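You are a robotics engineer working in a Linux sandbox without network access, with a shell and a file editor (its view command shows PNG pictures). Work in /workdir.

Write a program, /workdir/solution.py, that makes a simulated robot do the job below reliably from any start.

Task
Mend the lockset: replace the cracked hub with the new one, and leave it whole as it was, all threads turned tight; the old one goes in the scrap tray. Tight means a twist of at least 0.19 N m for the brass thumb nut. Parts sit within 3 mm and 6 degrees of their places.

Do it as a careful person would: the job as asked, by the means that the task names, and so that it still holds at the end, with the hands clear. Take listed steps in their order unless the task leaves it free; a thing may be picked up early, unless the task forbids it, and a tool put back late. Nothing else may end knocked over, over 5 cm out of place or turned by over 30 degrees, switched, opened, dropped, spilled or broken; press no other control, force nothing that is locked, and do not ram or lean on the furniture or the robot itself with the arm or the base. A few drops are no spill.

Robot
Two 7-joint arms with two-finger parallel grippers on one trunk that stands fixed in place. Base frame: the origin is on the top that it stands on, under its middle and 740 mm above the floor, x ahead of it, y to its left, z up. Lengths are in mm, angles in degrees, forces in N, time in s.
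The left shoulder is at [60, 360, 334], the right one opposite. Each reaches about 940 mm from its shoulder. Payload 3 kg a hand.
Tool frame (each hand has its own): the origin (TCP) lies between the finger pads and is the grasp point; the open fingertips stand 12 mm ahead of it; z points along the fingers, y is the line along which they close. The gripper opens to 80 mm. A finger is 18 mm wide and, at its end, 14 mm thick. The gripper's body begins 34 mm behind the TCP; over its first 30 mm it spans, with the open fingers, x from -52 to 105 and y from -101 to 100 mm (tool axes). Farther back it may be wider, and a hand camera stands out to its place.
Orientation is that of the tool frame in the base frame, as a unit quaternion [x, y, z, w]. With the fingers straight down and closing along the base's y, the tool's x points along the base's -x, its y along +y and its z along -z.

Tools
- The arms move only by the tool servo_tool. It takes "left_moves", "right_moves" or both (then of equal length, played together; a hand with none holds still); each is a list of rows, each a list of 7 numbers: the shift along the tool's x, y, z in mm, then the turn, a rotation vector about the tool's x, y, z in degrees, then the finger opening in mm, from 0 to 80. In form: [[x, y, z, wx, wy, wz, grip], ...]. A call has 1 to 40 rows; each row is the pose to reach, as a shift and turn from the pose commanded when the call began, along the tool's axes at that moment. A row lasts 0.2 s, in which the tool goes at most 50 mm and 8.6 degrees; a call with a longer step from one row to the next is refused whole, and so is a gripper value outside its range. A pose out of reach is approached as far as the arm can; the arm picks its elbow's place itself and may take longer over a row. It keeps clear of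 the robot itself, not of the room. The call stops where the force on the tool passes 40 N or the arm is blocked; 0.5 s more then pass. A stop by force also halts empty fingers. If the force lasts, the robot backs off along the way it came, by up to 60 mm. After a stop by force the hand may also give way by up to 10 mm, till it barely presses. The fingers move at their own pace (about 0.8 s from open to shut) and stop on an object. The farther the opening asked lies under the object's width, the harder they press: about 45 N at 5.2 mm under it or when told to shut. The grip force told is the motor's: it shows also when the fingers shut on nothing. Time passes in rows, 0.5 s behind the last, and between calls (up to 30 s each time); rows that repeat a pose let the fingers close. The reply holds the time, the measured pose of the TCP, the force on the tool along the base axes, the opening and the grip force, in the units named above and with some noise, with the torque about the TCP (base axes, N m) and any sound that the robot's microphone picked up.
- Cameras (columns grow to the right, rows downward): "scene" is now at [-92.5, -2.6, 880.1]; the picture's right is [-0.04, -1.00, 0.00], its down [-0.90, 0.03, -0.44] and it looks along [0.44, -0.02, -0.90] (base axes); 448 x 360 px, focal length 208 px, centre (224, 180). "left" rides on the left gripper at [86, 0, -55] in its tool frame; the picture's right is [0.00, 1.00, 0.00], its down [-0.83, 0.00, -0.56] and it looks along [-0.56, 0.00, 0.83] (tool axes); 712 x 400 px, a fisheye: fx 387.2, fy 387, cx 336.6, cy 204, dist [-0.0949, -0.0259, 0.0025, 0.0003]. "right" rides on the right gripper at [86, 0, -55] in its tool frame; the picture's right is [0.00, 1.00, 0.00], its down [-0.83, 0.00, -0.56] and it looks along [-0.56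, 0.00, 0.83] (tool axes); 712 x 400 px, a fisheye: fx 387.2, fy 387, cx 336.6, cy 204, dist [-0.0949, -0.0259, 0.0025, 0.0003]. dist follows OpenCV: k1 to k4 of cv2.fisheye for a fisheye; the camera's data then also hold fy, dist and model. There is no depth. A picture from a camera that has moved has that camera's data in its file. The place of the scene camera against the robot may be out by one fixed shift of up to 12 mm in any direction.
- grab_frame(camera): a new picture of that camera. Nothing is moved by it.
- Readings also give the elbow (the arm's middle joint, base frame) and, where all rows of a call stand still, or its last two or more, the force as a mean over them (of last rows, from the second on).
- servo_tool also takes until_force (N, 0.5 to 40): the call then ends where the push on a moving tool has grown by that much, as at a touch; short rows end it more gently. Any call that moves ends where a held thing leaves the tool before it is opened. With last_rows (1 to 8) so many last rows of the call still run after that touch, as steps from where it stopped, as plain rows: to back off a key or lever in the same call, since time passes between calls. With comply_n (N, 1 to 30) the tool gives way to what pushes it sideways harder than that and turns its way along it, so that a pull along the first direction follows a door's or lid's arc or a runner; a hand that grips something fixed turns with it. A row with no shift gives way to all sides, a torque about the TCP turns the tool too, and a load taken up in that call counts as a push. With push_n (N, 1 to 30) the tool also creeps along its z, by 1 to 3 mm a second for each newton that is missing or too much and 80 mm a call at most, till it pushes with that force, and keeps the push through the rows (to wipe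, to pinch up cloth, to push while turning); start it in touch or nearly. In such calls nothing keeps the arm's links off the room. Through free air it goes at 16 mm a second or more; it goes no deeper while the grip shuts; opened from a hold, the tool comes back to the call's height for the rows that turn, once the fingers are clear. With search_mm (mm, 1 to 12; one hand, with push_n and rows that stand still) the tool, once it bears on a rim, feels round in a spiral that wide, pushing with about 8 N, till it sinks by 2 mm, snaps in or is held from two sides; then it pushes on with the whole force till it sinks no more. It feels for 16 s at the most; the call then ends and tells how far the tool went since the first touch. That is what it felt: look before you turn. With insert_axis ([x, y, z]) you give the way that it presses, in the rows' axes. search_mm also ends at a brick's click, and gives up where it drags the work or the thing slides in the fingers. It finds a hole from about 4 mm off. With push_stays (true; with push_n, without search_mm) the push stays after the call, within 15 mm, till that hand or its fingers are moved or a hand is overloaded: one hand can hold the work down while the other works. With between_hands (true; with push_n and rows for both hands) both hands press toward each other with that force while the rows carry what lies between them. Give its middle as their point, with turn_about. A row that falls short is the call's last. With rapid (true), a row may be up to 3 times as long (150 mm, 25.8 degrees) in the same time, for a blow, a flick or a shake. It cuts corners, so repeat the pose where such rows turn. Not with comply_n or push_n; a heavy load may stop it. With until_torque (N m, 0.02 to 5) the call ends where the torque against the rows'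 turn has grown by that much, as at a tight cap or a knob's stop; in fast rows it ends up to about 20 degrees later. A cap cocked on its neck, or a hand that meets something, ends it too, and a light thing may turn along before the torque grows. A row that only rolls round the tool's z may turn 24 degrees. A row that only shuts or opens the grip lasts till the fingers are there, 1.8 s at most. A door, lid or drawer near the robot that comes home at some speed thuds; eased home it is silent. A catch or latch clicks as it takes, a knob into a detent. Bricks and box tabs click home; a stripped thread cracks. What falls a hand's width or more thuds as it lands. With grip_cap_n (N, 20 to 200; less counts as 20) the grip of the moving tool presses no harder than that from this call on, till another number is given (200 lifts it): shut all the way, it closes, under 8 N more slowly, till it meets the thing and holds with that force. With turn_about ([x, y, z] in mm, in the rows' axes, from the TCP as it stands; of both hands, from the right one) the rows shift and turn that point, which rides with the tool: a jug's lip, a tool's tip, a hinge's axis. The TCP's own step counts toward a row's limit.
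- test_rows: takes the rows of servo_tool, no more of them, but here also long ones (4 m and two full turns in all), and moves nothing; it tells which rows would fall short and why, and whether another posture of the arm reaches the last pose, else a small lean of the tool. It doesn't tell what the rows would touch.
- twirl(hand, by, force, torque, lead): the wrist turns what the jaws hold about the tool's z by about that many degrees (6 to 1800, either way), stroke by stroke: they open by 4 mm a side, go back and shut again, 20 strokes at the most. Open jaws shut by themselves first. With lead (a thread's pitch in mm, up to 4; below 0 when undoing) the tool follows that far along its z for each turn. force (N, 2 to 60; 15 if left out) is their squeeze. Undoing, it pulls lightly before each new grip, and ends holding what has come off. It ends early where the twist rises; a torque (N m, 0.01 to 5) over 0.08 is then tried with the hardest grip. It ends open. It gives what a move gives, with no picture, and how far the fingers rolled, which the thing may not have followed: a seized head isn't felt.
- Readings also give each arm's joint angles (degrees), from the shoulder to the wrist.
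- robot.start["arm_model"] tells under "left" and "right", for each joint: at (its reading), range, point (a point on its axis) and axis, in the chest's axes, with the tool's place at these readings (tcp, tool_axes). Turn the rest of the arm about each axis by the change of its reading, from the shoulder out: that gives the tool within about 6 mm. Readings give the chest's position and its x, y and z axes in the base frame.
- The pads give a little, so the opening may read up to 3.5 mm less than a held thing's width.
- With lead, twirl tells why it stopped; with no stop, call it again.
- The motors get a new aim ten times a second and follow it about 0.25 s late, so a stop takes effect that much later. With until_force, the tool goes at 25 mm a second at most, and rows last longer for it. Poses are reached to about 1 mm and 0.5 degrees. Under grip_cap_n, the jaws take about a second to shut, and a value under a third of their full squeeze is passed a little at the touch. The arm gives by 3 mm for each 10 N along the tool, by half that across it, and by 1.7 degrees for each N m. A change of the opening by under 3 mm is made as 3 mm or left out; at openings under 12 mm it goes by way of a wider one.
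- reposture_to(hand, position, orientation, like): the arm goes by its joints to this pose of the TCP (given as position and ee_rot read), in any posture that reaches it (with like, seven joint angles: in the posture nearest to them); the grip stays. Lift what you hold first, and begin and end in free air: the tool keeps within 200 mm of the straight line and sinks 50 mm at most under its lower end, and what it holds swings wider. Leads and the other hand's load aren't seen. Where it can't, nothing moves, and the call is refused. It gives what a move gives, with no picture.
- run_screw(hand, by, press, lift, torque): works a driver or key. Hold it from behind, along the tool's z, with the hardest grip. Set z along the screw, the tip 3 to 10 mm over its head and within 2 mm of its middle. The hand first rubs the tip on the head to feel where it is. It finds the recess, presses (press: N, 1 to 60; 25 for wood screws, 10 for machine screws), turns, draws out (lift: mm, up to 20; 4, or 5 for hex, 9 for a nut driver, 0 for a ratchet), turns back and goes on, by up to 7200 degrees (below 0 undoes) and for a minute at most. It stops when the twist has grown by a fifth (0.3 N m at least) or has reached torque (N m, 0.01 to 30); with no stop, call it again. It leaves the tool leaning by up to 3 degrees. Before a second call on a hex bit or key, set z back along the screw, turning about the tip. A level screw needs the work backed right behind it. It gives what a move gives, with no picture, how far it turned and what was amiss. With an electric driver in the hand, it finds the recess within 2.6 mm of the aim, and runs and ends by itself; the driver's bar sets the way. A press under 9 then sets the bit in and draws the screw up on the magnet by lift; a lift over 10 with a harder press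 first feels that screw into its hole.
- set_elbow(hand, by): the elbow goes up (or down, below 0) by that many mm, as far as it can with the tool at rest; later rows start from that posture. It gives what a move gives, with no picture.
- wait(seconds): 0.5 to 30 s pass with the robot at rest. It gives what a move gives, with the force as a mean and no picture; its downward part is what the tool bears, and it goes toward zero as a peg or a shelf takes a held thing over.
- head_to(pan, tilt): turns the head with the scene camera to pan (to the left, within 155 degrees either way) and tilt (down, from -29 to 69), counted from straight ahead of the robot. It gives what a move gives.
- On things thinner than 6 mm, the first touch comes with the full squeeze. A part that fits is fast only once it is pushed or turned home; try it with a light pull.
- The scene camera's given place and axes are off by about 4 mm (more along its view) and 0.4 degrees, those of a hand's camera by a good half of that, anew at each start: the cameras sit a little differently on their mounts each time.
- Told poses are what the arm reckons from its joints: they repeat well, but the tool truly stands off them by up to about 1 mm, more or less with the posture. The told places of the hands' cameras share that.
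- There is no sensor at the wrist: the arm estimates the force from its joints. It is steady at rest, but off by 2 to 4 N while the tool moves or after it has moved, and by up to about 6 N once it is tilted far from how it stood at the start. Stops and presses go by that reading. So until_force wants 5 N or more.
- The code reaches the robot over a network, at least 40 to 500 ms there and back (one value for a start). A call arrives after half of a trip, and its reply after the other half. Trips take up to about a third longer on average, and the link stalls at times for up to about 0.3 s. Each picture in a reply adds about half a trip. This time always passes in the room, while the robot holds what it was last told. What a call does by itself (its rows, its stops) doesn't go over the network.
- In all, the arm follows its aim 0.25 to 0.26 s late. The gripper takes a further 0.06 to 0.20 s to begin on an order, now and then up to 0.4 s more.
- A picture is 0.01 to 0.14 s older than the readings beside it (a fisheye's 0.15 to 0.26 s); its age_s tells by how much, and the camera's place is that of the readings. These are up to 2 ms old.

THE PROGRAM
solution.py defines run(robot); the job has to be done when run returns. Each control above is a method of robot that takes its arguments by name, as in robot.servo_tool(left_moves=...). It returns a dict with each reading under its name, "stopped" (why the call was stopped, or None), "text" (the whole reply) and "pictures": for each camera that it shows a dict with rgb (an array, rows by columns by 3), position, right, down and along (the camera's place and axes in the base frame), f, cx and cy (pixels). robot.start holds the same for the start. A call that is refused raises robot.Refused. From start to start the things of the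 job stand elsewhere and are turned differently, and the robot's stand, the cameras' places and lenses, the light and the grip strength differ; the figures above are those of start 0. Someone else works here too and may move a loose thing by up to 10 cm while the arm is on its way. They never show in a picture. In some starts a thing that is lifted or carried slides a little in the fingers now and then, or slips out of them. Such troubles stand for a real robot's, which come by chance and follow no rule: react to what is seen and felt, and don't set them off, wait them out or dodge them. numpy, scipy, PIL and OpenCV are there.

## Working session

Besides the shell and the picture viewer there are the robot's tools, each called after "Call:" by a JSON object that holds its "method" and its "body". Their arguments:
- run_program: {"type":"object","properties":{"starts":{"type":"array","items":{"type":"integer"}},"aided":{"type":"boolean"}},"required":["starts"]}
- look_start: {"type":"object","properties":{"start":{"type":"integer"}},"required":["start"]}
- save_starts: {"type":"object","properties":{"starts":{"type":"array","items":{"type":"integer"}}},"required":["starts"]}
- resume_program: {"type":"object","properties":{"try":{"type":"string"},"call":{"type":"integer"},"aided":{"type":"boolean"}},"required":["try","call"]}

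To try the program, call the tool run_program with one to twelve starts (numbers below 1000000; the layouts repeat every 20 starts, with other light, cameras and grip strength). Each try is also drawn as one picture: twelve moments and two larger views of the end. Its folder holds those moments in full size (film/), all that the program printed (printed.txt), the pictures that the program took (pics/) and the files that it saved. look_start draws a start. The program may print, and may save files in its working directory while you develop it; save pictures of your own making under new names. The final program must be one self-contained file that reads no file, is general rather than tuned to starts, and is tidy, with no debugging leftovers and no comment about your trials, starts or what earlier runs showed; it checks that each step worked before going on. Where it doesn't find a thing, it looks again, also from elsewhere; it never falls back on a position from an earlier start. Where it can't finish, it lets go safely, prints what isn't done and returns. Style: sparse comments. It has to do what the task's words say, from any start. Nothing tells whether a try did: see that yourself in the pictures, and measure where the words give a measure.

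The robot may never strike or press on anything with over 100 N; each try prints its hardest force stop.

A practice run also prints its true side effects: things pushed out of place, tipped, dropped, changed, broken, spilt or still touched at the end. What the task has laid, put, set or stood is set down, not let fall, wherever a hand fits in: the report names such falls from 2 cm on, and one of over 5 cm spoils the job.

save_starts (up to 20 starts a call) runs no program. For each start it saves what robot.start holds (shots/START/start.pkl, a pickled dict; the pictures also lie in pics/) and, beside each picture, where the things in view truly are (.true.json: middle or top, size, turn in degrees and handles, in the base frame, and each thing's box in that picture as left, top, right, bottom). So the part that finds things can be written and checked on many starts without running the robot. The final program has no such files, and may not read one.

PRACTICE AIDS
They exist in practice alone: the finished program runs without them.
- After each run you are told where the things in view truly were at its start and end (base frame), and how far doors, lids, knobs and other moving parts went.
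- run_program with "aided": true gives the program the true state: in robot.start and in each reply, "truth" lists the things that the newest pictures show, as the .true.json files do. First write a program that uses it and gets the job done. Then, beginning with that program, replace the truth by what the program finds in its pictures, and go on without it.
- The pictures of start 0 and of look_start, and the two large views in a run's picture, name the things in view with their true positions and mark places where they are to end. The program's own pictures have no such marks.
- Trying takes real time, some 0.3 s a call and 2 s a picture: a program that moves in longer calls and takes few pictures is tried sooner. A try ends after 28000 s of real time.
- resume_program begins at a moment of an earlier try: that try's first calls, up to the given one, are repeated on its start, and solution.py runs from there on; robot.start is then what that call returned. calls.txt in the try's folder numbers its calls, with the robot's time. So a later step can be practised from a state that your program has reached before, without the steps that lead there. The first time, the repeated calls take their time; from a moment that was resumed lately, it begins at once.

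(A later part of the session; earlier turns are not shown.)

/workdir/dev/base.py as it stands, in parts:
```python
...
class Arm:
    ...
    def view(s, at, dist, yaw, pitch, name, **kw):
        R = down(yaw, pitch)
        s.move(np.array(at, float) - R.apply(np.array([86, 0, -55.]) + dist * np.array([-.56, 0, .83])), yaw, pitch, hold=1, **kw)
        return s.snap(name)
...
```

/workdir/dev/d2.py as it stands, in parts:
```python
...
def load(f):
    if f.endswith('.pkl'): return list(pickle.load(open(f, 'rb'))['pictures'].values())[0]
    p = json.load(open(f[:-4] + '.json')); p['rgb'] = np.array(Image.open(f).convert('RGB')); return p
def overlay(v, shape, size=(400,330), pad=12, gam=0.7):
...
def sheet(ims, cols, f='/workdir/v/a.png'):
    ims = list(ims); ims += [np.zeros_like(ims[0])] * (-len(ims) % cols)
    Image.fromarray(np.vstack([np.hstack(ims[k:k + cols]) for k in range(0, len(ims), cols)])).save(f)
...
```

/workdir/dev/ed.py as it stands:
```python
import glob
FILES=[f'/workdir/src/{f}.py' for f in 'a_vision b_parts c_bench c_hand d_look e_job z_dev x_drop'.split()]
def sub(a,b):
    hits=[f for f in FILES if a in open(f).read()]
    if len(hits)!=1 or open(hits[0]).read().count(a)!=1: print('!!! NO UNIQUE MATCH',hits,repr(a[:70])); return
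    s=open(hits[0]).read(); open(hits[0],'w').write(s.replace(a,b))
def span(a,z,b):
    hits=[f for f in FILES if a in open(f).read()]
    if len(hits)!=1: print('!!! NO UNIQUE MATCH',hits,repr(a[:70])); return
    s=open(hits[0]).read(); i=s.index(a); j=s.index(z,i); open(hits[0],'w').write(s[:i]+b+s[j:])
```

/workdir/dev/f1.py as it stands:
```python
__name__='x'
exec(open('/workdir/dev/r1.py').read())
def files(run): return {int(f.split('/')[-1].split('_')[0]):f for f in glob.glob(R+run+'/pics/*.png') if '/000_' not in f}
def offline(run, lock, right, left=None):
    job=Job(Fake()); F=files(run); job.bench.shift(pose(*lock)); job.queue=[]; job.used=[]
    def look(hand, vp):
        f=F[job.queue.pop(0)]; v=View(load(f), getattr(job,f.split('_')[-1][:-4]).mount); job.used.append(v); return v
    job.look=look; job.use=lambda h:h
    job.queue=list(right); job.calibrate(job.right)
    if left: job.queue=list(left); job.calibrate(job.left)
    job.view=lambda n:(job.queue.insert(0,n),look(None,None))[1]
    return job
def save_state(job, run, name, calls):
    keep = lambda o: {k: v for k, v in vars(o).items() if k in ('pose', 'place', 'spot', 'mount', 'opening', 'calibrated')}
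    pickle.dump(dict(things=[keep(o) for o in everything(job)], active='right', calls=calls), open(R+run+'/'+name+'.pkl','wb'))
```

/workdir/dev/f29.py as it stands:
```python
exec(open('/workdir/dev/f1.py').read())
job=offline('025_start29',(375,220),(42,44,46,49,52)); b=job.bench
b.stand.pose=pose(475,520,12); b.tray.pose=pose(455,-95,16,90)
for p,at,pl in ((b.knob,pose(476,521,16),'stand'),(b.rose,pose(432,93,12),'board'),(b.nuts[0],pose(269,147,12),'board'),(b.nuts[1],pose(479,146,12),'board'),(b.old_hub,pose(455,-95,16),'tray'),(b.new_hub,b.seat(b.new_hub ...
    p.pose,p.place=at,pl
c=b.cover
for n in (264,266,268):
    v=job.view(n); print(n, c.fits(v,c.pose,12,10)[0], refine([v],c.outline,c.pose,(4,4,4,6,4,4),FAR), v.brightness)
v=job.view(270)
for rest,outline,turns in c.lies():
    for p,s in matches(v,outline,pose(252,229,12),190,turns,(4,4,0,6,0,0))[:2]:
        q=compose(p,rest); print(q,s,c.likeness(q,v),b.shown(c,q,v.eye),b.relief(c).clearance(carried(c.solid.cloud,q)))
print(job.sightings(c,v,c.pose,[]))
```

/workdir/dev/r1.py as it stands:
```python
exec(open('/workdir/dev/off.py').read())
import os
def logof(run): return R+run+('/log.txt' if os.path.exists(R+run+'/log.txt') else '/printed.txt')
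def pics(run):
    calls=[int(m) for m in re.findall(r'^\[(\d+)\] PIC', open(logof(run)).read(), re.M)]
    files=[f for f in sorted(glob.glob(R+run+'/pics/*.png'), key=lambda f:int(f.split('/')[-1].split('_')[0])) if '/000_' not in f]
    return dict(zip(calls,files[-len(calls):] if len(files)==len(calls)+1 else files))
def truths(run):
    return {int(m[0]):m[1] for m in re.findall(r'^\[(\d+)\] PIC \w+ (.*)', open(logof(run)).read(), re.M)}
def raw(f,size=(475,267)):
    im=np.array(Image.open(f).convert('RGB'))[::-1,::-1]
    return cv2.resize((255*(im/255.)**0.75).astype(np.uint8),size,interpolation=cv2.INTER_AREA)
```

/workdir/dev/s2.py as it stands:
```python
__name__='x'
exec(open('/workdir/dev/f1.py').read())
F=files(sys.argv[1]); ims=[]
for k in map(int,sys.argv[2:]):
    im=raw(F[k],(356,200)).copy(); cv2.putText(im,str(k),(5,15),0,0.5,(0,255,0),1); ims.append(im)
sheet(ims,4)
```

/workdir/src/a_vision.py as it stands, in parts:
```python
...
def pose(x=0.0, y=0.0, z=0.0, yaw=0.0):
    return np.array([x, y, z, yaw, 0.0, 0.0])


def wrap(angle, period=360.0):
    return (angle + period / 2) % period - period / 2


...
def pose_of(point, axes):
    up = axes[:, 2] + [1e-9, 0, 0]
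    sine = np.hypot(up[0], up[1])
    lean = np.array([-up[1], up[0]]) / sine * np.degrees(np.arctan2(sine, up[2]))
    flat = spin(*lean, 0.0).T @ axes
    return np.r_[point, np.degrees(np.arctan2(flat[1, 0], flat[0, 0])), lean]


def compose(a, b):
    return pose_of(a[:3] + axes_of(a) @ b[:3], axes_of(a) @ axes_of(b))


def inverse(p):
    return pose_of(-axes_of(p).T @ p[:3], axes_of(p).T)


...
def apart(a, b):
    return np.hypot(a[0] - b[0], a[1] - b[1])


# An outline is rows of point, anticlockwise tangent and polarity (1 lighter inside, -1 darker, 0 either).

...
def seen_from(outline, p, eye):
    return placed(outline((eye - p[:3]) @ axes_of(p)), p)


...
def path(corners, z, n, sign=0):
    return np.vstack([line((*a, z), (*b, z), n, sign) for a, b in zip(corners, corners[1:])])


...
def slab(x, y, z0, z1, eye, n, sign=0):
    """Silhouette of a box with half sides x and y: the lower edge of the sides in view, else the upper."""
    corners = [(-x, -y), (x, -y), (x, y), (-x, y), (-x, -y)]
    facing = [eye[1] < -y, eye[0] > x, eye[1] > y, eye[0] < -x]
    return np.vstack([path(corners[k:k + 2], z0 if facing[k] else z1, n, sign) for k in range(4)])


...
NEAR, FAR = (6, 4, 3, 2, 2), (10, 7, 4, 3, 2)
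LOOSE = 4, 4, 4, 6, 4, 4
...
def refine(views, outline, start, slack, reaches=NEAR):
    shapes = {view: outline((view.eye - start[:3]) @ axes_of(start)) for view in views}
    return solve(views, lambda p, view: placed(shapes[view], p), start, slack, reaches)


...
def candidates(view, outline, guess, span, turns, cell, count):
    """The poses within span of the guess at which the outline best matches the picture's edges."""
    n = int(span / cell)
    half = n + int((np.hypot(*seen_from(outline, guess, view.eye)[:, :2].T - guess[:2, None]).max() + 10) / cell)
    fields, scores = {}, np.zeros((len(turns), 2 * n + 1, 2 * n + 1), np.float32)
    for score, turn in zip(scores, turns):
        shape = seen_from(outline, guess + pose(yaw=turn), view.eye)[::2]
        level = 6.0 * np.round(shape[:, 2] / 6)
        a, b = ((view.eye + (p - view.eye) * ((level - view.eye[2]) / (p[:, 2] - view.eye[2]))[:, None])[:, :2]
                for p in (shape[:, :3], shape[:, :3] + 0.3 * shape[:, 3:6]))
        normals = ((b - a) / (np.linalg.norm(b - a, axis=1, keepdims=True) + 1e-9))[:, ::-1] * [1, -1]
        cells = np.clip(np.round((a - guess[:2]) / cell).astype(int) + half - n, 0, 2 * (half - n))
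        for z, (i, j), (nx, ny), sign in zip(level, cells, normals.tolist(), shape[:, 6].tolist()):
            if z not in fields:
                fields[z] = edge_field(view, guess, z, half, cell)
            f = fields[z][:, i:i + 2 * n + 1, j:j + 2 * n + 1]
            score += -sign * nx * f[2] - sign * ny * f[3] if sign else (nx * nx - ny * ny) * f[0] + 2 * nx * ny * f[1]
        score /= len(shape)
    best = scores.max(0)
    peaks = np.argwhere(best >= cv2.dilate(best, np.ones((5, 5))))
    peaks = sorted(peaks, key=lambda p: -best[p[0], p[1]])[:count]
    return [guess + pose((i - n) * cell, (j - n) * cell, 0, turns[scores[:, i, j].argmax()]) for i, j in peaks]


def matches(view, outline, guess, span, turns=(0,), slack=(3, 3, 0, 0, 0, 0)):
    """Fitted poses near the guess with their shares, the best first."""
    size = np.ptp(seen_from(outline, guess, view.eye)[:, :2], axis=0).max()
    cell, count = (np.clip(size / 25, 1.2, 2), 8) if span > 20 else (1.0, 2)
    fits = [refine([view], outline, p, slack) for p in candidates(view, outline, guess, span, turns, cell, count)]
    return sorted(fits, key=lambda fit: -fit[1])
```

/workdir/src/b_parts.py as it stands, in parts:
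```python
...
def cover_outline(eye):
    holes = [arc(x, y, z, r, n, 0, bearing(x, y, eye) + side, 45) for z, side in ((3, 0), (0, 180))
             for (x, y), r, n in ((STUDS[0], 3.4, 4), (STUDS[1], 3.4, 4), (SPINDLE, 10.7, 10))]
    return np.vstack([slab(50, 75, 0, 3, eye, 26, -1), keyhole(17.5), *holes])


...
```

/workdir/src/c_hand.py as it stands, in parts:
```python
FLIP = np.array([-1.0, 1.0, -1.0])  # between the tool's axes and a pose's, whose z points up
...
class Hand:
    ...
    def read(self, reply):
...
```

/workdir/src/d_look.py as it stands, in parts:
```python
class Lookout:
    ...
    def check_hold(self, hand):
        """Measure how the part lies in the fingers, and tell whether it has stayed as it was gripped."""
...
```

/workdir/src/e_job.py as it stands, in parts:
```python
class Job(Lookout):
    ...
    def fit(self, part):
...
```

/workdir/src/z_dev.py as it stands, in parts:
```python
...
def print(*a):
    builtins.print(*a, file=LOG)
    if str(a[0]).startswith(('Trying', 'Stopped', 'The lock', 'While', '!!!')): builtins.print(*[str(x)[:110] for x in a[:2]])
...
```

```bash
cd /workdir; cat >> dev/f1.py <<'P'
def handpose(f):
    c=json.load(open(f[:-4]+'.json')); A=np.array([c['right'],c['down'],c['along']]).T
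    T=np.array([[0,1,0],[-0.829,0,-0.559],[-0.559,0,0.829]]).T
    Rt=A@np.linalg.inv(T); u,_,vt=np.linalg.svd(Rt); Rt=u@vt
    return pose_of(np.array(c['position'])-Rt@[86,0,-55], Rt*FLIP)
def auto(run):
    global note
    F=files(run); rs=sorted(k for k in F if 'right' in F[k])[:5]; ls=sorted(k for k in F if 'left' in F[k])[1:6]
    keep=note; note=lambda *a:None
    job=offline(run,handpose(F[rs[0]])[:2],rs,ls); note=keep
    return job,F
P
cat > dev/c1.py <<'P'
exec(open('/workdir/dev/f1.py').read())
def unsigned(eye):
    s=cover_outline(eye); s[:,6]=0; return s
for s in range(22,32):
    run=f'025_start{s}'; job,F=auto(run); c=job.bench.cover; L=job.bench.lock.pose
    for k in sorted(F):
        if 'right' not in F[k] or s in (28,29) and k>265: continue
        h=handpose(F[k])
        if abs(wrap(h[3]-180))<6 or abs(wrap(h[3]))<6:
            g=compose(h,inverse(c.over)); g=pose(g[0],g[1],40 if apart(g,L)<10 else 12,0)
            v=job.view(k)
            a=matches(v,cover_outline,g,12,np.arange(-10,11,5),(3,3,0,3,0,0))[0]; b=matches(v,unsigned,g,12,np.arange(-10,11,5),(3,3,0,3,0,0))[0]
            print(s,k,round(h[2]),g[2],(a[0]-g)[:4],round(a[1],2),'|',(b[0]-a[0])[:4],round(b[1],2))
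P
python dev/c1.py
```

```text
22 52 127 12.0 [-11.08   4.77   0.    -5.06] 0.17 | [-1.02  5.48  0.    5.32] 0.26
22 159 86 40.0 [-0.61  0.86  0.    0.09] 0.66 | [ 0.03  0.    0.   -0.  ] 0.72
22 346 86 12.0 [ 2.08 -0.92  0.    0.36] 0.89 | [-0. -0.  0. -0.] 0.89
22 356 94 40.0 [7.9  3.03 0.   0.12] 0.23 | [ 0.04 -9.85  0.    0.04] 0.29
22 364 86 40.0 [ 1.28  1.15  0.   -0.01] 0.63 | [-0.    0.    0.    0.02] 0.67
23 54 126 12.0 [-8.9  12.88  0.   -0.52] 0.19 | [-3.55 -2.46  0.    4.45] 0.18
23 161 87 40.0 [ 1.43 -0.52  0.   -0.19] 0.54 | [-0.96  0.04  0.    0.21] 0.56
23 329 87 12.0 [-1.1   5.63  0.   -0.37] 0.83 | [-0.   -0.    0.   -0.01] 0.84
23 339 94 40.0 [-3.04  7.4   0.    0.02] 0.2 | [ 9.93 -0.66  0.   -0.59] 0.15
23 350 86 40.0 [6.68 5.16 0.   1.24] 0.24 | [-7.2  -0.16  0.   -0.05] 0.6
23 398 86 12.0 [-0.34 -4.48  0.    0.1 ] 0.88 | [-0.03  0.01  0.   -0.03] 0.84
23 407 93 40.0 [ 6.82  3.92  0.   -0.04] 0.16 | [0.01 0.01 0.   0.  ] 0.18
23 416 87 40.0 [0.31 1.96 0.   0.41] 0.57 | [-0.74  0.04  0.    0.16] 0.64
24 52 126 12.0 [-13.06  -9.49   0.     0.06] 0.17 | [ 0.01 12.1   0.    0.05] 0.2
24 159 86 40.0 [0.37 0.11 0.   0.05] 0.64 | [-1.12 -0.01  0.    0.26] 0.63
24 257 86 12.0 [ 2.64 -1.47  0.    0.23] 0.97 | [-0.  0.  0.  0.] 0.96
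24 266 93 40.0 [8.32 5.71 0.   0.19] 0.17 | [ 0.06 -3.8   0.   -0.1 ] 0.2
24 273 86 40.0 [ 2.3  -0.74  0.    0.27] 0.65 | [-0.02 -0.    0.   -0.01] 0.7
25 52 127 12.0 [-11.45   8.93   0.     0.72] 0.17 | [-0.33 -5.52  0.   -0.66] 0.18
25 159 86 40.0 [ 0.7   0.1   0.   -0.01] 0.65 | [-1.39  0.05  0.    0.22] 0.56
25 257 86 12.0 [ 2.36 -1.3   0.   -0.01] 0.94 | [-0. -0.  0.  0.] 0.94
25 266 94 40.0 [9.16 6.36 0.   0.17] 0.15 | [-0.01 -3.6   0.   -0.01] 0.2
25 276 86 40.0 [ 2.1  -0.65  0.   -0.16] 0.62 | [-0.    0.    0.    0.03] 0.67
26 56 127 12.0 [-10.8   12.34   0.     0.25] 0.23 | [-0.04 -2.43  0.   -0.08] 0.22
26 163 87 40.0 [ 1.4  -0.45  0.    0.13] 0.69 | [-0.   -0.    0.   -0.04] 0.71
26 260 87 12.0 [0.31 0.69 0.   0.04] 0.89 | [-0.  0.  0. -0.] 0.89
26 270 94 40.0 [-3.48  7.74  0.    0.26] 0.17 | [ 9.96 -3.11  0.   -0.54] 0.15
26 279 86 40.0 [ 1.12  1.14  0.   -0.21] 0.68 | [-0.01  0.    0.   -0.01] 0.71
27 52 126 12.0 [-9.11  9.24  0.    0.44] 0.19 | [0.02 0.07 0.   0.05] 0.21
27 160 87 40.0 [ 1.16 -0.57  0.   -0.37] 0.67 | [-0.03  0.01  0.   -0.  ] 0.73
27 279 88 12.0 [-1.19  0.    0.   -0.05] 0.95 | [-0.  0.  0. -0.] 0.95
27 288 93 40.0 [-4.14  5.88  0.   -0.22] 0.16 | [ 10.64 -14.21   0.     0.08] 0.18
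27 296 86 40.0 [ 1.02  0.05  0.   -0.38] 0.69 | [-1.39 -0.01  0.    0.15] 0.59
28 52 127 12.0 [-9.86 10.    0.    0.42] 0.17 | [  0.13 -22.34   0.    -0.06] 0.19
29 52 127 12.0 [-9.34 12.72  0.   -0.25] 0.22 | [-4.03 -6.07  0.    4.9 ] 0.16
29 166 86 40.0 [ 0.69  0.48  0.   -0.02] 0.63 | [-1.47  0.    0.    0.2 ] 0.58
29 264 87 12.0 [-4.45  1.83  0.   -2.28] 0.26 | [ 1.21 -0.05  0.    0.55] 0.33
30 52 127 12.0 [-9.27 13.32  0.   -0.61] 0.22 | [-2.38 -7.05  0.    3.58] 0.16
30 160 86 40.0 [ 7.44 -0.74  0.   -0.49] 0.35 | [-6.3   0.14  0.   -0.14] 0.72
30 276 86 12.0 [-0.4  -0.86  0.   -0.12] 0.94 | [ 0.  0.  0. -0.] 0.94
30 286 93 40.0 [-3.87  5.44  0.   -0.42] 0.18 | [10.53 -1.67  0.    0.72] 0.16
30 293 87 40.0 [-0.36  0.94  0.   -1.01] 0.7 | [ 0.07 -0.    0.    0.05] 0.74
31 54 127 12.0 [-12.05  12.52   0.     0.36] 0.18 | [  0.05 -12.1    0.    -0.01] 0.19
31 161 87 40.0 [0.7  0.38 0.   0.31] 0.63 | [-1.18 -0.01  0.    0.25] 0.61
31 281 86 12.0 [1.39 0.24 0.   0.55] 0.94 | [-0.  0.  0. -0.] 0.94
31 290 94 40.0 [ 7.93 -5.38  0.    0.59] 0.18 | [ 0.16 -2.18  0.    0.02] 0.19
31 298 86 40.0 [2.26 0.64 0.   0.49] 0.66 | [-1.21 -0.07  0.    0.21] 0.61
```

```bash
cd /workdir; python - <<'P'
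exec(open('/workdir/dev/ed.py').read())
sub("# An outline is rows of point, anticlockwise tangent and polarity (1 lighter inside, -1 darker, 0 either).",
    "# An outline is rows of point, anticlockwise tangent and polarity (1 lighter inside, -1 darker, less if unsure, 0 either).")
sub("            score += -sign * nx * f[2] - sign * ny * f[3] if sign else (nx * nx - ny * ny) * f[0] + 2 * nx * ny * f[1]",
    "            score += -sign * (nx * f[2] + ny * f[3]) if abs(sign) == 1 else (nx * nx - ny * ny) * f[0] + 2 * nx * ny * f[1]")
sub("slab(50, 75, 0, 3, eye, 26, -1), keyhole","slab(50, 75, 0, 3, eye, 26, -0.5), keyhole")
sub("""    fits = [refine([view], outline, p, slack) for p in candidates(view, outline, guess, span, turns, cell, count)]
    return sorted(fits, key=lambda fit: -fit[1])""","""    starts = candidates(view, outline, guess, span, turns, cell, count) + [guess]
    return sorted((refine([view], outline, p, slack, FAR if slack is LOOSE else NEAR) for p in starts), key=lambda fit: -fit[1])""")
P
python dev/f29.py | tail -5 | cut -c1-120
cat > dev/h1.py <<'P'
exec(open('/workdir/dev/f1.py').read())
ims=[]
for s in range(22,32):
    if s==28: continue
    run=f'025_start{s}'; job,F=auto(run); c=job.bench.lever; L=job.bench.lock.pose; hand=job.right
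    for k in sorted(F):
        if 'right' not in F[k] or s==29 and k>265: continue
        h=handpose(F[k]); at=compose(L,compose(c.seat,c.over))
        if apart(h,at)<6 and abs(wrap(h[3]-90))<6 and 88<h[2]<94:
            v=job.view(k); hand.look=lambda:v; hand.pose=h; hand.load=c; hand.hold=held=inverse(c.over)
            print(s,k,h[:4]-at[:4],end=''); ok=job.check_hold(hand)
            ims.append(overlay(v,seen_from(c.outline,hand.hold,v.eye),(230,330)))
sheet(ims,6)
P
python dev/h1.py
```

```text
  * sighting cover [386.61 247.8   18.22 179.16  -1.39   3.28] 0.44
  * sighting cover [372.34 235.16  33.21  -6.58 -11.38  -4.95] 0.44
  * sighting cover [253.73 208.73  29.7   -2.45   4.49  -3.61] 0.44
  * sighting cover [399.9  170.77  69.11  89.34  -0.7  -10.8 ] 0.42
[array([252.5 , 227.37,  19.75,  -0.33,  -5.53,  -0.6 ]), array([386.09, 229.52,  17.75,   0.44,   1.14,   1.47]), array
22 315 [-3.72 -1.26 49.46  0.42]  * hold lever [-0.18  0.5   0.    0.35  0.    0.  ] 0.41 [ 0.17  0.45 -2.07  0.12  0.    1.22] 0.88
22 333 [-3.37  0.69 49.4  -0.27]  * hold lever [-0.46  0.05  0.   -0.09  0.    0.  ] 0.46 [ 4.95  0.44 -4.68 -0.24  0.   -0.97] 0.84
23 298 [ 3.19 -1.89 50.65  0.08]  * hold lever [ 0.27 -0.23  0.   -0.35  0.    0.  ] 0.42 [ 3.29  0.23 -4.17 -0.38  0.    0.03] 0.89
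23 318 [ 3.   -2.8  50.42 -0.06]  * hold lever [-0.88 -0.22  0.   -0.56  0.    0.  ] 0.51 [ 3.78  0.17 -4.07 -0.77  0.   -0.83] 0.84
24 243 [-3.74  3.94 49.3  -0.11]  * hold lever [-1.21 -0.13  0.   -0.09  0.    0.  ] 0.45 [ 2.44  0.25 -4.21 -0.01  0.    1.95] 0.87
25 243 [-2.51  2.23 50.97 -0.33]  * hold lever [-1.29  0.28  0.    0.02  0.    0.  ] 0.47 [ 0.43  0.51 -2.6  -0.11  0.    0.13] 0.77
26 249 [-0.57 -1.69 49.3   0.08]  * hold lever [ 0.51  0.06  0.   -0.2   0.    0.  ] 0.37 [-1.22  0.08 -1.71 -0.29  0.    3.12] 0.74
27 245 [ 4.41  2.32 51.69 -0.17]  * hold lever [-0.82 -0.12  0.   -0.11  0.    0.  ] 0.64 [-3.96 -0.29 -1.53 -0.3   0.    2.41] 0.83
27 265 [ 3.61  1.35 50.79 -0.25]  * hold lever [ 0.07 -0.11  0.   -0.07  0.    0.  ] 0.64 [-1.14 -0.17 -2.58 -0.15  0.    3.16] 0.85
29 251 [ 3.42 -3.18 50.1   0.11]  * hold lever [-0.39 -0.32  0.   -0.03  0.    0.  ] 0.44 [ 3.74 -0.18 -3.69 -0.7   0.    0.47] 0.86
30 246 [ 3.49 -0.7  49.88 -0.48]  * hold lever [-0.35 -0.18  0.   -0.52  0.    0.  ] 0.43 [ 2.22  0.05 -3.15 -0.8   0.    0.56] 0.85
30 264 [ 3.42 -1.63 50.92 -0.67]  * hold lever [-1.31  0.17  0.   -0.12  0.    0.  ] 0.44 [ 1.06  0.1  -3.   -0.57  0.    0.71] 0.88
31 245 [-1.53 -0.96 50.3   0.19]  * hold lever [-0.69 -0.07  0.    0.25  0.    0.  ] 0.48 [ 2.64  0.3  -3.56  0.17  0.    0.41] 0.9
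31 267 [-1.62 -0.88 50.02  0.26]  * hold lever [-1.   -0.03  0.    0.17  0.    0.  ] 0.43 [ 2.2   0.31 -3.22  0.06  0.    0.17] 0.86
```

View /workdir/v/a.png

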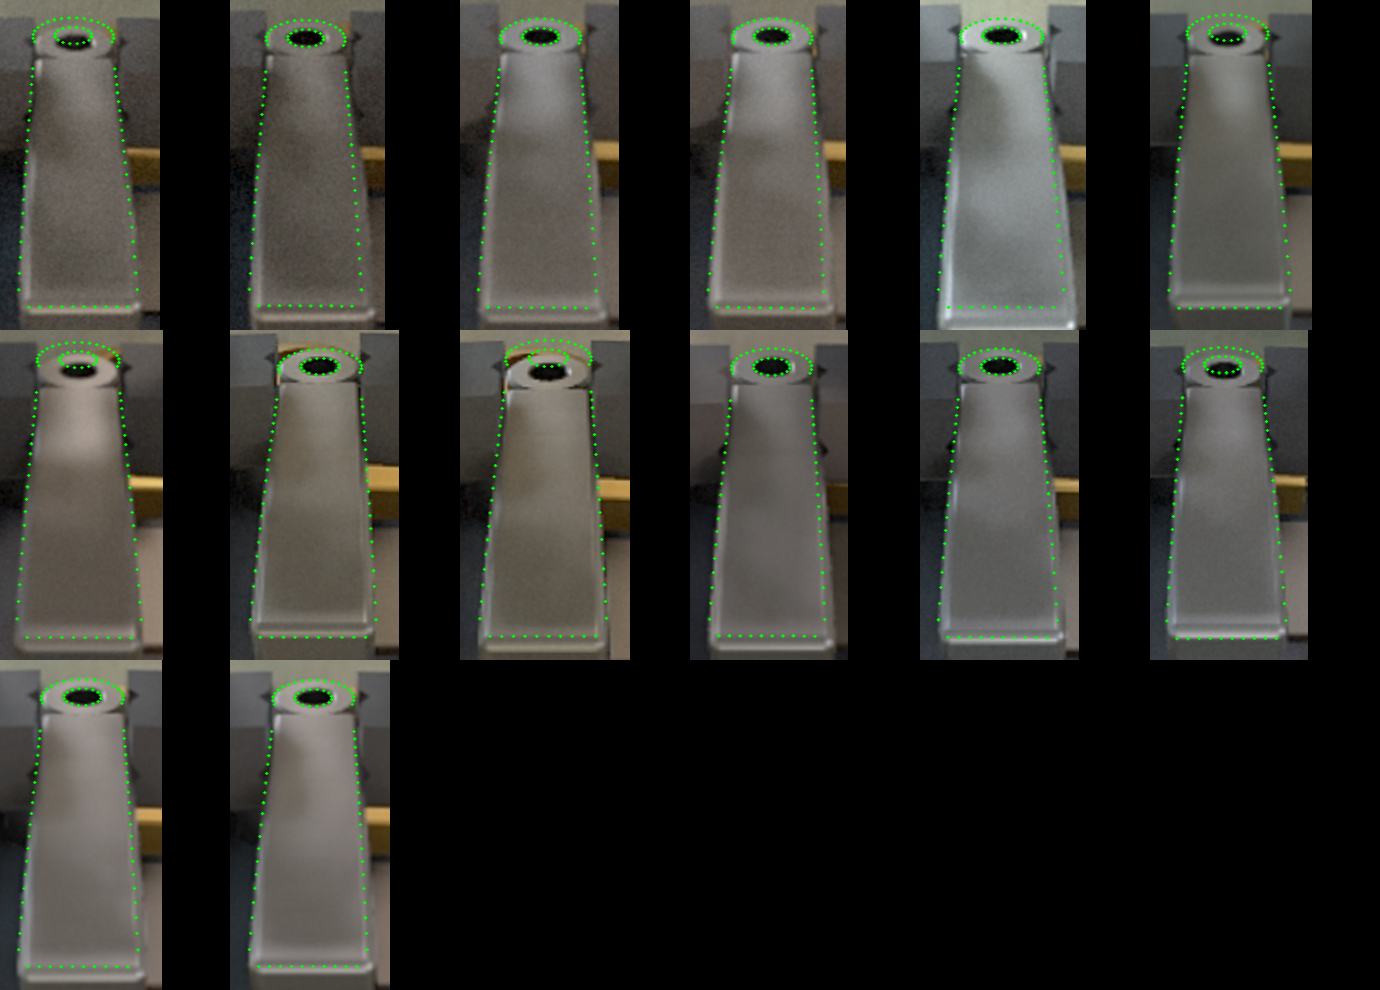

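```bash
cd /workdir; for p in lever knob cover rose nut "new hub"; do echo "== $p"; grep -h "\* hold $p" runs/01[0-9]*/log.txt runs/02*/log.txt runs/01[0-9]*/printed.txt 2>/dev/null | sort -u | sed 's/  \* hold //; s/  */ /g' | cut -c1-110 | head -22; done
```

```text
== lever
lever [ 0.07 -0.45 0. -0.76 0. 0. ] 0.69 [-1.82 -0.72 1.32 -0.89 -0.29 1.75] 0.85
lever [ 0.12 -0.42 0. -0.74 0. 0. ] 0.56 [-2.46 -0.33 0.88 -0.16 0. 2.17] 0.86
lever [ 0.17 0.29 0. -0.17 0. 0. ] 0.64 [-2.13 0.53 0.67 -0.34 0. 1.98] 0.84
lever [ 0.41 0.22 0. -0.31 0. 0. ] 0.55 [ 8. 0.27 -4.81 0.54 0. -4.39] 0.76
lever [ 0.59 0.16 0. -0.73 0. 0. ] 0.57 [ 8. 0.45 -4.62 0.27 0. -4.56] 0.8
lever [ 0.7 0.21 0. -0.85 0. 0. ] 0.53 [ 8.28 0.36 -4.73 0.11 0. -4.53] 0.78
lever [ 0.82 0.32 0. -0.54 0. 0. ] 0.52 [ 7.72 0.66 -4.36 0.59 0. -4.14] 0.8
lever [ 1.19 0.76 0. -0.4 0. 0. ] 0.55 [ 8.46 0.66 -4.3 0.4 0. -4.77] 0.79
lever [-0.09 -0.41 0. -0.09 0. 0. ] 0.52 [-1.75 -0.82 0.81 -0.21 -0.09 2.25] 0.9
lever [-0.14 0.56 0. 0.01 0. 0. ] 0.73 [-0.06 0.54 -0.12 -0.04 -0.03 0.01] 0.72
lever [-0.16 0.16 0. -0.27 0. 0. ] 0.64 [-1.52 0.03 0.85 -0.05 0.02 1.65] 0.72
lever [-0.3 0.03 0. -0.25 0. 0. ] 0.67 [ 0.36 0.02 -0.77 -0.45 -0.23 -0.28] 0.76
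lever [-0.33 0.6 0. -0.18 0. 0. ] 0.42 [-2.67 0.49 0.14 0.1 0. 2.36] 0.83
lever [-0.39 0.05 0. 0.02 0. 0. ] 0.61 [-2.31 -0.43 1.35 -0.11 -0.01 2.05] 0.72
lever [-0.65 -0.08 0. -0.19 0. 0. ] 0.49 [-2.17 -0.55 0.62 -0.59 -0.14 1.75] 0.77
lever [-1.14 0.43 0. -0.04 0. 0. ] 0.82 [-2.31 0.42 0.41 0.04 0.03 -0.31] 0.83
lever [-1.51 0.22 0. 0.18 0. 0. ] 0.68 [-1.32 0.25 -1. 0.11 0. 2.7 ] 0.83
lever [0.08 0.05 0. 0.02 0. 0. ] 0.6 [ 0.84 -0.17 -0.94 -0.43 -0.03 -0.07] 0.89
== knob
knob [ 0.07 -0.47 0. 0. 0. 0. ] 0.44 [ 1.26 0.95 0.4 0.17 -1.26 1.29] 0.66
knob [ 0.31 -0.26 0. 0. 0. 0. ] 0.79 [-0.37 -0.22 0.88 0.1 -0.02 -0. ] 0.83
knob [ 0.49 -1.1 0. 0. 0. 0. ] 0.73 [ 1.51 -1.1 -1.27 0. 0. 0.09] 0.77
knob [ 0.67 -1.29 0. 0. 0. 0. ] 0.69 [ 5.12 -1.06 -6.41 0. 0. 0.99] 0.69
knob [ 0.81 -0.82 0. 0. 0. 0. ] 0.81 [ 0.23 -0.77 0.97 -0.09 -0.12 0.1 ] 0.88
knob [ 1.05 -0.45 0. 0. 0. 0. ] 0.75 [ 0.18 -0.34 1.12 0.03 -0.05 0.27] 0.71
knob [ 1.07 -0.83 0. 0. 0. 0. ] 0.75 [-0.01 -0.76 1.11 -0.04 0.09 0.94] 0.55
knob [-0.24 0.25 0. 0. 0. 0. ] 0.64 [-0.22 0.25 -0.12 0. 0. 0.19] 0.67
knob [-0.51 0.63 0. 0. 0. 0. ] 0.73 [ 0.73 0.7 -1.91 0. 0. 0.29] 0.72
knob [0.58 0.8 0. 0. 0. 0. ] 0.66 [-0.28 0.97 1.49 -0.06 0.19 0.28] 0.74
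knob [0.69 0.96 0. 0. 0. 0. ] 0.66 [ 0.24 0.85 -1.91 0. 0. 2.56] 0.64
knob [0.8 0.38 0. 0. 0. 0. ] 0.71 [ 4.21 0.47 -5.26 0. 0. 1.72] 0.77
knob [0.8 0.51 0. 0. 0. 0. ] 0.55 [ 4.96 0.5 -5.97 0. 0. 0.69] 0.67
knob [0.9 0.13 0. 0. 0. 0. ] 0.76 [ 0.82 1.08 0.42 0.34 -1.08 1.43] 0.59
knob [0.95 0.96 0. 0. 0. 0. ] 0.78 [0.52 0.96 0.89 0.11 0.12 0.42] 0.78
== cover
cover [ 0.03 0.69 0. -0.1 0. 0. ] 0.76 [-0.12 0.72 0.25 -0.18 -0.13 -0.2 ] 0.76
cover [ 0.24 -0.51 0. 0.12 0. 0. ] 0.78 [ 0.23 -0.66 -0.01 0.18 0.14 0.06] 0.77
cover [ 0.26 -0.44 0. -0.23 0. 0. ] 0.74 [ 0.09 -0.48 0.23 -0.2 0.02 0.12] 0.74
cover [ 0.38 0.07 0. -0.17 0. 0. ] 0.68 [ 0.36 -0.04 -0. 0.04 0.2 -0.12] 0.68
cover [ 0.43 0.06 0. -0.22 0. 0. ] 0.54 [ 0.01 0.06 0.6 0.26 0.26 -0.24] 0.76
cover [ 0.43 0.23 0. -0.2 0. 0. ] 0.5 [-0.1 0.14 0.61 0.16 0. -0.34] 0.77
cover [ 0.62 -0.83 0. -0.12 0. 0. ] 0.71 [ 0.55 -0.85 0.13 -0.04 0.07 -0.1 ] 0.66
cover [ 0.66 0.25 0. -0.05 0. 0. ] 0.74 [ 0.61 0.28 0.06 -0.07 -0.05 -0.22] 0.76
cover [-0.27 -0.37 0. -0.16 0. 0. ] 0.76 [-0.26 -0.35 0.06 -0.13 0. -0.26] 0.76
cover [-0.5 0.13 0. 0.2 0. 0. ] 0.31 [-1.31 -0.6 -0.03 -0.03 0.58 0.21] 0.4
cover [-0.5 0.61 0. -0.4 0. 0. ] 0.8 [-0.08 0.55 -0.23 -0.16 0.08 -0.18] 0.79
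cover [0.83 0.41 0. 0.01 0. 0. ] 0.73 [ 0.75 0.42 0.11 -0. -0.02 0.06] 0.71
== rose
rose [ 0.13 -0.41 0. 0. 0. 0. ] 0.72 [ 0.94 -0.29 -0.75 -0.01 0.16 0.09] 0.94
rose [ 0.5 -0.05 0. 0. 0. 0. ] 0.93 [ 0.38 -0.1 0.11 -0. 0.35 0.04] 0.96
rose [ 0.55 -0.36 0. 0. 0. 0. ] 0.99 [ 0.92 -0.4 -0.31 0. 0.01 0.13] 1.0
rose [-0.07 -0.49 0. 0. 0. 0. ] 0.82 [ 0.67 -0.53 -0.69 0. -0.03 0.17] 0.96
rose [-0.14 -1.08 0. 0. 0. 0. ] 0.9 [ 0.42 -1.11 -0.51 -0.04 0.11 0.28] 0.99
rose [-0.46 -0.65 0. 0. 0. 0. ] 0.59 [ 0.53 -0.52 -0.95 -0.02 0.21 0.16] 0.96
rose [-0.66 -0.48 0. 0. 0. 0. ] 0.72 [-0.05 -0.54 -0.65 -0.02 0.47 0.11] 0.96
rose [-0.69 -0.71 0. 0. 0. 0. ] 0.62 [ 0.21 -0.57 -0.83 -0.02 0.28 0.06] 0.99
rose [0.2 0.44 0. 0. 0. 0. ] 0.85 [ 1. 0.42 -0.74 0. 0. -0.11] 0.97
== nut
nut [ 0.03 -0.21 0. 0. 0. 0. ] 0.81 [ 0.55 -0.26 -0.48 -0.01 0.48 -0.96] 0.9
nut [ 0.03 -0.39 0. 0. 0. 0. ] 0.85 [ 1.11 -0.39 -0.81 0. 0.12 -1.14] 0.92
nut [ 0.1 -0.29 0. 0. 0. 0. ] 0.95 [ 0.46 -0.3 -0.28 -0. 0.15 -0.56] 0.95
nut [ 0.19 -1.22 0. 0. 0. 0. ] 0.93 [ 0.77 -1.26 -0.46 -0.01 0.58 -1.07] 0.98
nut [ 0.31 -0.04 0. 0. 0. 0. ] 0.95 [ 0.42 -0.05 -0.07 0. 0.21 -0.86] 0.95
nut [ 0.31 -0.51 0. 0. 0. 0. ] 0.93 [ 1.07 -0.56 -0.53 0.01 0.27 -0.45] 0.95
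nut [ 0.31 -0.84 0. 0. 0. 0. ] 0.81 [ 0.98 -0.88 -0.58 -0.01 0.18 -0.94] 0.85
nut [ 0.33 -0.39 0. 0. 0. 0. ] 0.94 [ 0.66 -0.4 -0.25 -0.01 -0.29 -0.52] 0.96
nut [ 0.35 -0.24 0. 0. 0. 0. ] 0.95 [ 0.38 -0.27 -0.02 -0. 0.15 -0.87] 0.96
nut [ 0.38 -0.41 0. 0. 0. 0. ] 0.98 [ 0.95 -0.43 -0.36 -0.01 0.19 -0.53] 0.98
nut [ 0.62 -1.03 0. 0. 0. 0. ] 0.92 [ 0.93 -1.05 -0.24 0.01 -0.15 -0.28] 0.96
nut [ 0.86 -0.45 0. 0. 0. 0. ] 0.96 [ 1. -0.45 -0.12 -0.01 -0.23 -0.36] 0.96
nut [ 1.1 -0.85 0. 0. 0. 0. ] 0.88 [ 1.45 -0.88 -0.3 0.01 0.15 -1.02] 0.9
nut [-0.09 0.3 0. 0. 0. 0. ] 0.9 [ 1.28 0.3 -0.96 0. 0. -0.61] 0.95
nut [-0.41 -0.48 0. 0. 0. 0. ] 0.87 [ 0.75 -0.61 -0.88 0.01 0.45 -0.51] 0.95
nut [-0.54 0. 0. 0. 0. 0. ] 0.7 [ 0.75 -0.13 -1.04 -0. 0.07 -0.49] 0.87
nut [0.36 0.17 0. 0. 0. 0. ] 0.91 [ 0.49 0.16 -0.11 -0. 0.01 -0.65] 0.91
nut [0.37 0.52 0. 0. 0. 0. ] 0.97 [ 1.66 0.52 -0.63 0. 0. -1.59] 0.99
== new hub
new hub [ 0.13 -0.52 0. 1.09 0. 0. ] 0.73 [-0.02 -0.55 0.13 0.98 0.13 0.31] 0.74
new hub [ 0.36 0.78 0. -0.43 0. 0. ] 0.88 [ 2.54 0.79 -1.02 1.21 0. -0.65] 0.85
new hub [ 0.37 -0.06 0. -0.1 0. 0. ] 0.63 [-0.28 -0.13 0.33 0.72 0.68 -0.81] 0.71
new hub [ 0.45 0.62 0. -0.77 0. 0. ] 0.73 [ 0.04 0.65 0.37 -0.18 0.37 -0.09] 0.73
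new hub [ 0.46 0.62 0. -0.44 0. 0. ] 0.8 [ 0.16 0.61 0.15 -0.77 0. 0.01] 0.79
new hub [ 0.46 -0.42 0. -0.76 0. 0. ] 0.62 [ 0.34 -0.56 0.07 -0.21 0.51 -0.17] 0.65
new hub [ 0.59 -0.76 0. 1.15 0. 0. ] 0.61 [ 0.78 -0.8 -0.06 1.07 0.86 -0.47] 0.77
new hub [ 0.77 0.19 0. -0.16 0. 0. ] 0.77 [ 2.18 0.17 -0.55 1.72 0. -0.75] 0.75
new hub [ 0.81 0.34 0. -1.28 0. 0. ] 0.66 [ 0.85 0.38 -0.08 -0.19 1. -0.35] 0.77
new hub [ 0.85 -0.13 0. -1.81 0. 0. ] 0.73 [ 3.09 0.02 -1.91 -0.65 0. 1.1 ] 0.67
new hub [ 0.99 0.74 0. -0.47 0. 0. ] 0.58 [-2.05 0.69 1.15 0.19 -0.44 -5.82] 0.6
new hub [-0.2 -0.84 0. -1.67 0. 0. ] 0.73 [ 0.28 -0.73 -0.25 0.21 1.31 -0.94] 0.75
new hub [-0.85 -0.26 0. 0.16 0. 0. ] 0.47 [-1.21 -0.2 0.53 -0.33 -0.36 0.33] 0.57
```

```bash
cd /workdir; grep -h -A12 "\* hold lever" runs/01[0-9]*/log.txt runs/02*/log.txt runs/01[0-9]*/printed.txt 2>/dev/null | grep "hold lever\|insert lever" | sed 's/  \* //; s/  */ /g' | cut -c1-100 | uniq | head -50; python dev/s2.py 025_start23 289 298 307 309 318 327 339 350 352 354 356 358 2>&1 | tail -1; ls runs/025_start23/pics | grep png | tr '\n' ' ' | sed 's/_right.png//g' | cut -c1-900
```

```text
hold lever [-1.51 0.22 0. 0.18 0. 0. ] 0.68 [-1.32 0.25 -1. 0.11 0. 2.7 ] 0.83
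insert lever [-0.37 0.67 11.7 -0.21 0.24 -0.08]
insert lever [ 0.03 0.77 11.7 0.44 0.24 0.08]
insert lever [ 1.63 0.67 0.1 -0.37 -1.3 0.33]
hold lever [ 0.41 0.22 0. -0.31 0. 0. ] 0.55 [ 8. 0.27 -4.81 0.54 0. -4.39] 0.76
hold lever [ 0.59 0.16 0. -0.73 0. 0. ] 0.57 [ 8. 0.45 -4.62 0.27 0. -4.56] 0.8
hold lever [ 1.19 0.76 0. -0.4 0. 0. ] 0.55 [ 8.46 0.66 -4.3 0.4 0. -4.77] 0.79
hold lever [ 0.82 0.32 0. -0.54 0. 0. ] 0.52 [ 7.72 0.66 -4.36 0.59 0. -4.14] 0.8
hold lever [ 0.7 0.21 0. -0.85 0. 0. ] 0.53 [ 8.28 0.36 -4.73 0.11 0. -4.53] 0.78
hold lever [ 0.17 0.29 0. -0.17 0. 0. ] 0.64 [-2.13 0.53 0.67 -0.34 0. 1.98] 0.84
insert lever [ 0.83 0.56 -0. 0.06 -0.08 -0.24]
hold lever [-0.65 -0.08 0. -0.19 0. 0. ] 0.49 [-2.17 -0.55 0.62 -0.59 -0.14 1.75] 0.77
insert lever [ 0.52 0.17 0.3 -0.09 -0. -0. ]
hold lever [-1.14 0.43 0. -0.04 0. 0. ] 0.82 [-2.31 0.42 0.41 0.04 0.03 -0.31] 0.83
insert lever [ 0.91 -0.33 2.2 0.27 -0.16 0.32]
insert lever [ 0.91 -0.03 0.2 0.1 -0.41 0.24]
hold lever [-0.14 0.56 0. 0.01 0. 0. ] 0.73 [-0.06 0.54 -0.12 -0.04 -0.03 0.01] 0.72
insert lever [0.33 0.36 0. 0.11 0.32 0.16]
hold lever [ 0.07 -0.45 0. -0.76 0. 0. ] 0.69 [-1.82 -0.72 1.32 -0.89 -0.29 1.75] 0.85
insert lever [0.59 0.09 0. 0.11 0.08 0.08]
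hold lever [0.08 0.05 0. 0.02 0. 0. ] 0.6 [ 0.84 -0.17 -0.94 -0.43 -0.03 -0.07] 0.89
insert lever [ 0.9 0.39 0.2 -0.04 -0. -0.16]
hold lever [-0.3 0.03 0. -0.25 0. 0. ] 0.67 [ 0.36 0.02 -0.77 -0.45 -0.23 -0.28] 0.76
insert lever [ 0.89 0.23 -0.1 -0.43 -0. -0. ]
hold lever [-0.16 0.16 0. -0.27 0. 0. ] 0.64 [-1.52 0.03 0.85 -0.05 0.02 1.65] 0.72
insert lever [ 0.02 0.53 0.3 0.22 -0. 0.16]
hold lever [-0.09 -0.41 0. -0.09 0. 0. ] 0.52 [-1.75 -0.82 0.81 -0.21 -0.09 2.25] 0.9
insert lever [ 0.09 0.23 0.3 0.01 0. -0. ]
hold lever [-0.39 0.05 0. 0.02 0. 0. ] 0.61 [-2.31 -0.43 1.35 -0.11 -0.01 2.05] 0.72
insert lever [ 0.12 -0.08 0.3 0.2 0.16 -0.32]
hold lever [-0.33 0.6 0. -0.18 0. 0. ] 0.42 [-2.67 0.49 0.14 0.1 0. 2.36] 0.83
insert lever [ 0.9 0.49 0.4 -0.35 -0.16 -0.16]
hold lever [ 0.12 -0.42 0. -0.74 0. 0. ] 0.56 [-2.46 -0.33 0.88 -0.16 0. 2.17] 0.86
insert lever [ 0.86 0.06 -0. -0.27 0.16 0.16]
KeyError: 307
000_left.png 000 000_scene.png 002_scene.png 004_left.png 007_left.png 009_left.png 011_left.png 014_left.png 017_left.png 019_left.png 022_left.png 033_left.png 035_left.png 044 046 048 051 054 056 059 062 064 067 070 085 124 161 175 189 191 205 207 209 211 220 229 231 233 242 254 256 259 261 263 278 280 282 284 286 289 298 304 306 308 318 325 327 329 339 350 352 355 358_left.png 361_left.png 363_left.png 368 370 372 387 389 391 393 396 398 407 416 418 421 430 437 439 467 469 471 473 482 491 493 521 523 525 527 536 544 548_left.png 550_left.png 560_left.png 568_left.png 
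```

```bash
cd /workdir; cat > dev/i1.py <<'P'
import re,glob,collections,numpy as np,sys,os
np.set_printoptions(precision=2,suppress=True)
D=collections.defaultdict(list)
for d in sorted(glob.glob('runs/'+sys.argv[1])):
    f=d+'/log.txt' if os.path.exists(d+'/log.txt') else d+'/printed.txt'
    if not os.path.exists(f): continue
    seq=[]
    for l in open(f):
        m=re.match(r'\s+\* (hold|insert) ([a-z ]+) \[(.*?)\]',l)
        if m and m[1]=='hold': seq=[]; D[m[2]].append(seq)
        elif m and m[2] in D: seq.append(np.array(m[3].split(),float))
for k,v in D.items():
    v=[s for s in v if s]
    last=np.array([s[-1] for s in v if s[-1][2]<1.5])
    print(k,len(v),'first-go',sum(s[0][2]<1.5 for s in v),'mean',last.mean(0)[:4],'sd',last.std(0)[:4])
P
python dev/i1.py '0[012]*'; python dev/s2.py 025_start23 263 278 280 282 284 286 298 304 306 308 318 325
```

```text
new hub 13 first-go 12 mean [-0.02  0.32 -0.24  0.19] sd [0.54 1.26 0.25 0.53]
lever 13 first-go 11 mean [ 0.66  0.28  0.15 -0.06] sd [0.43 0.23 0.15 0.22]
cover 11 first-go 11 mean [ 0.16  0.34 -0.08 -0.09] sd [0.36 0.46 0.13 0.16]
nut 18 first-go 15 mean [ 0.11  0.06 -0.33  0.04] sd [0.27 0.51 0.18 0.21]
rose 9 first-go 9 mean [ 0.27  0.33 -0.2  -0.06] sd [0.24 0.49 0.15 0.29]
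knob 9 first-go 9 mean [ 0.03 -0.06 -0.01  0.12] sd [0.33 0.34 0.23 0.3 ]
```

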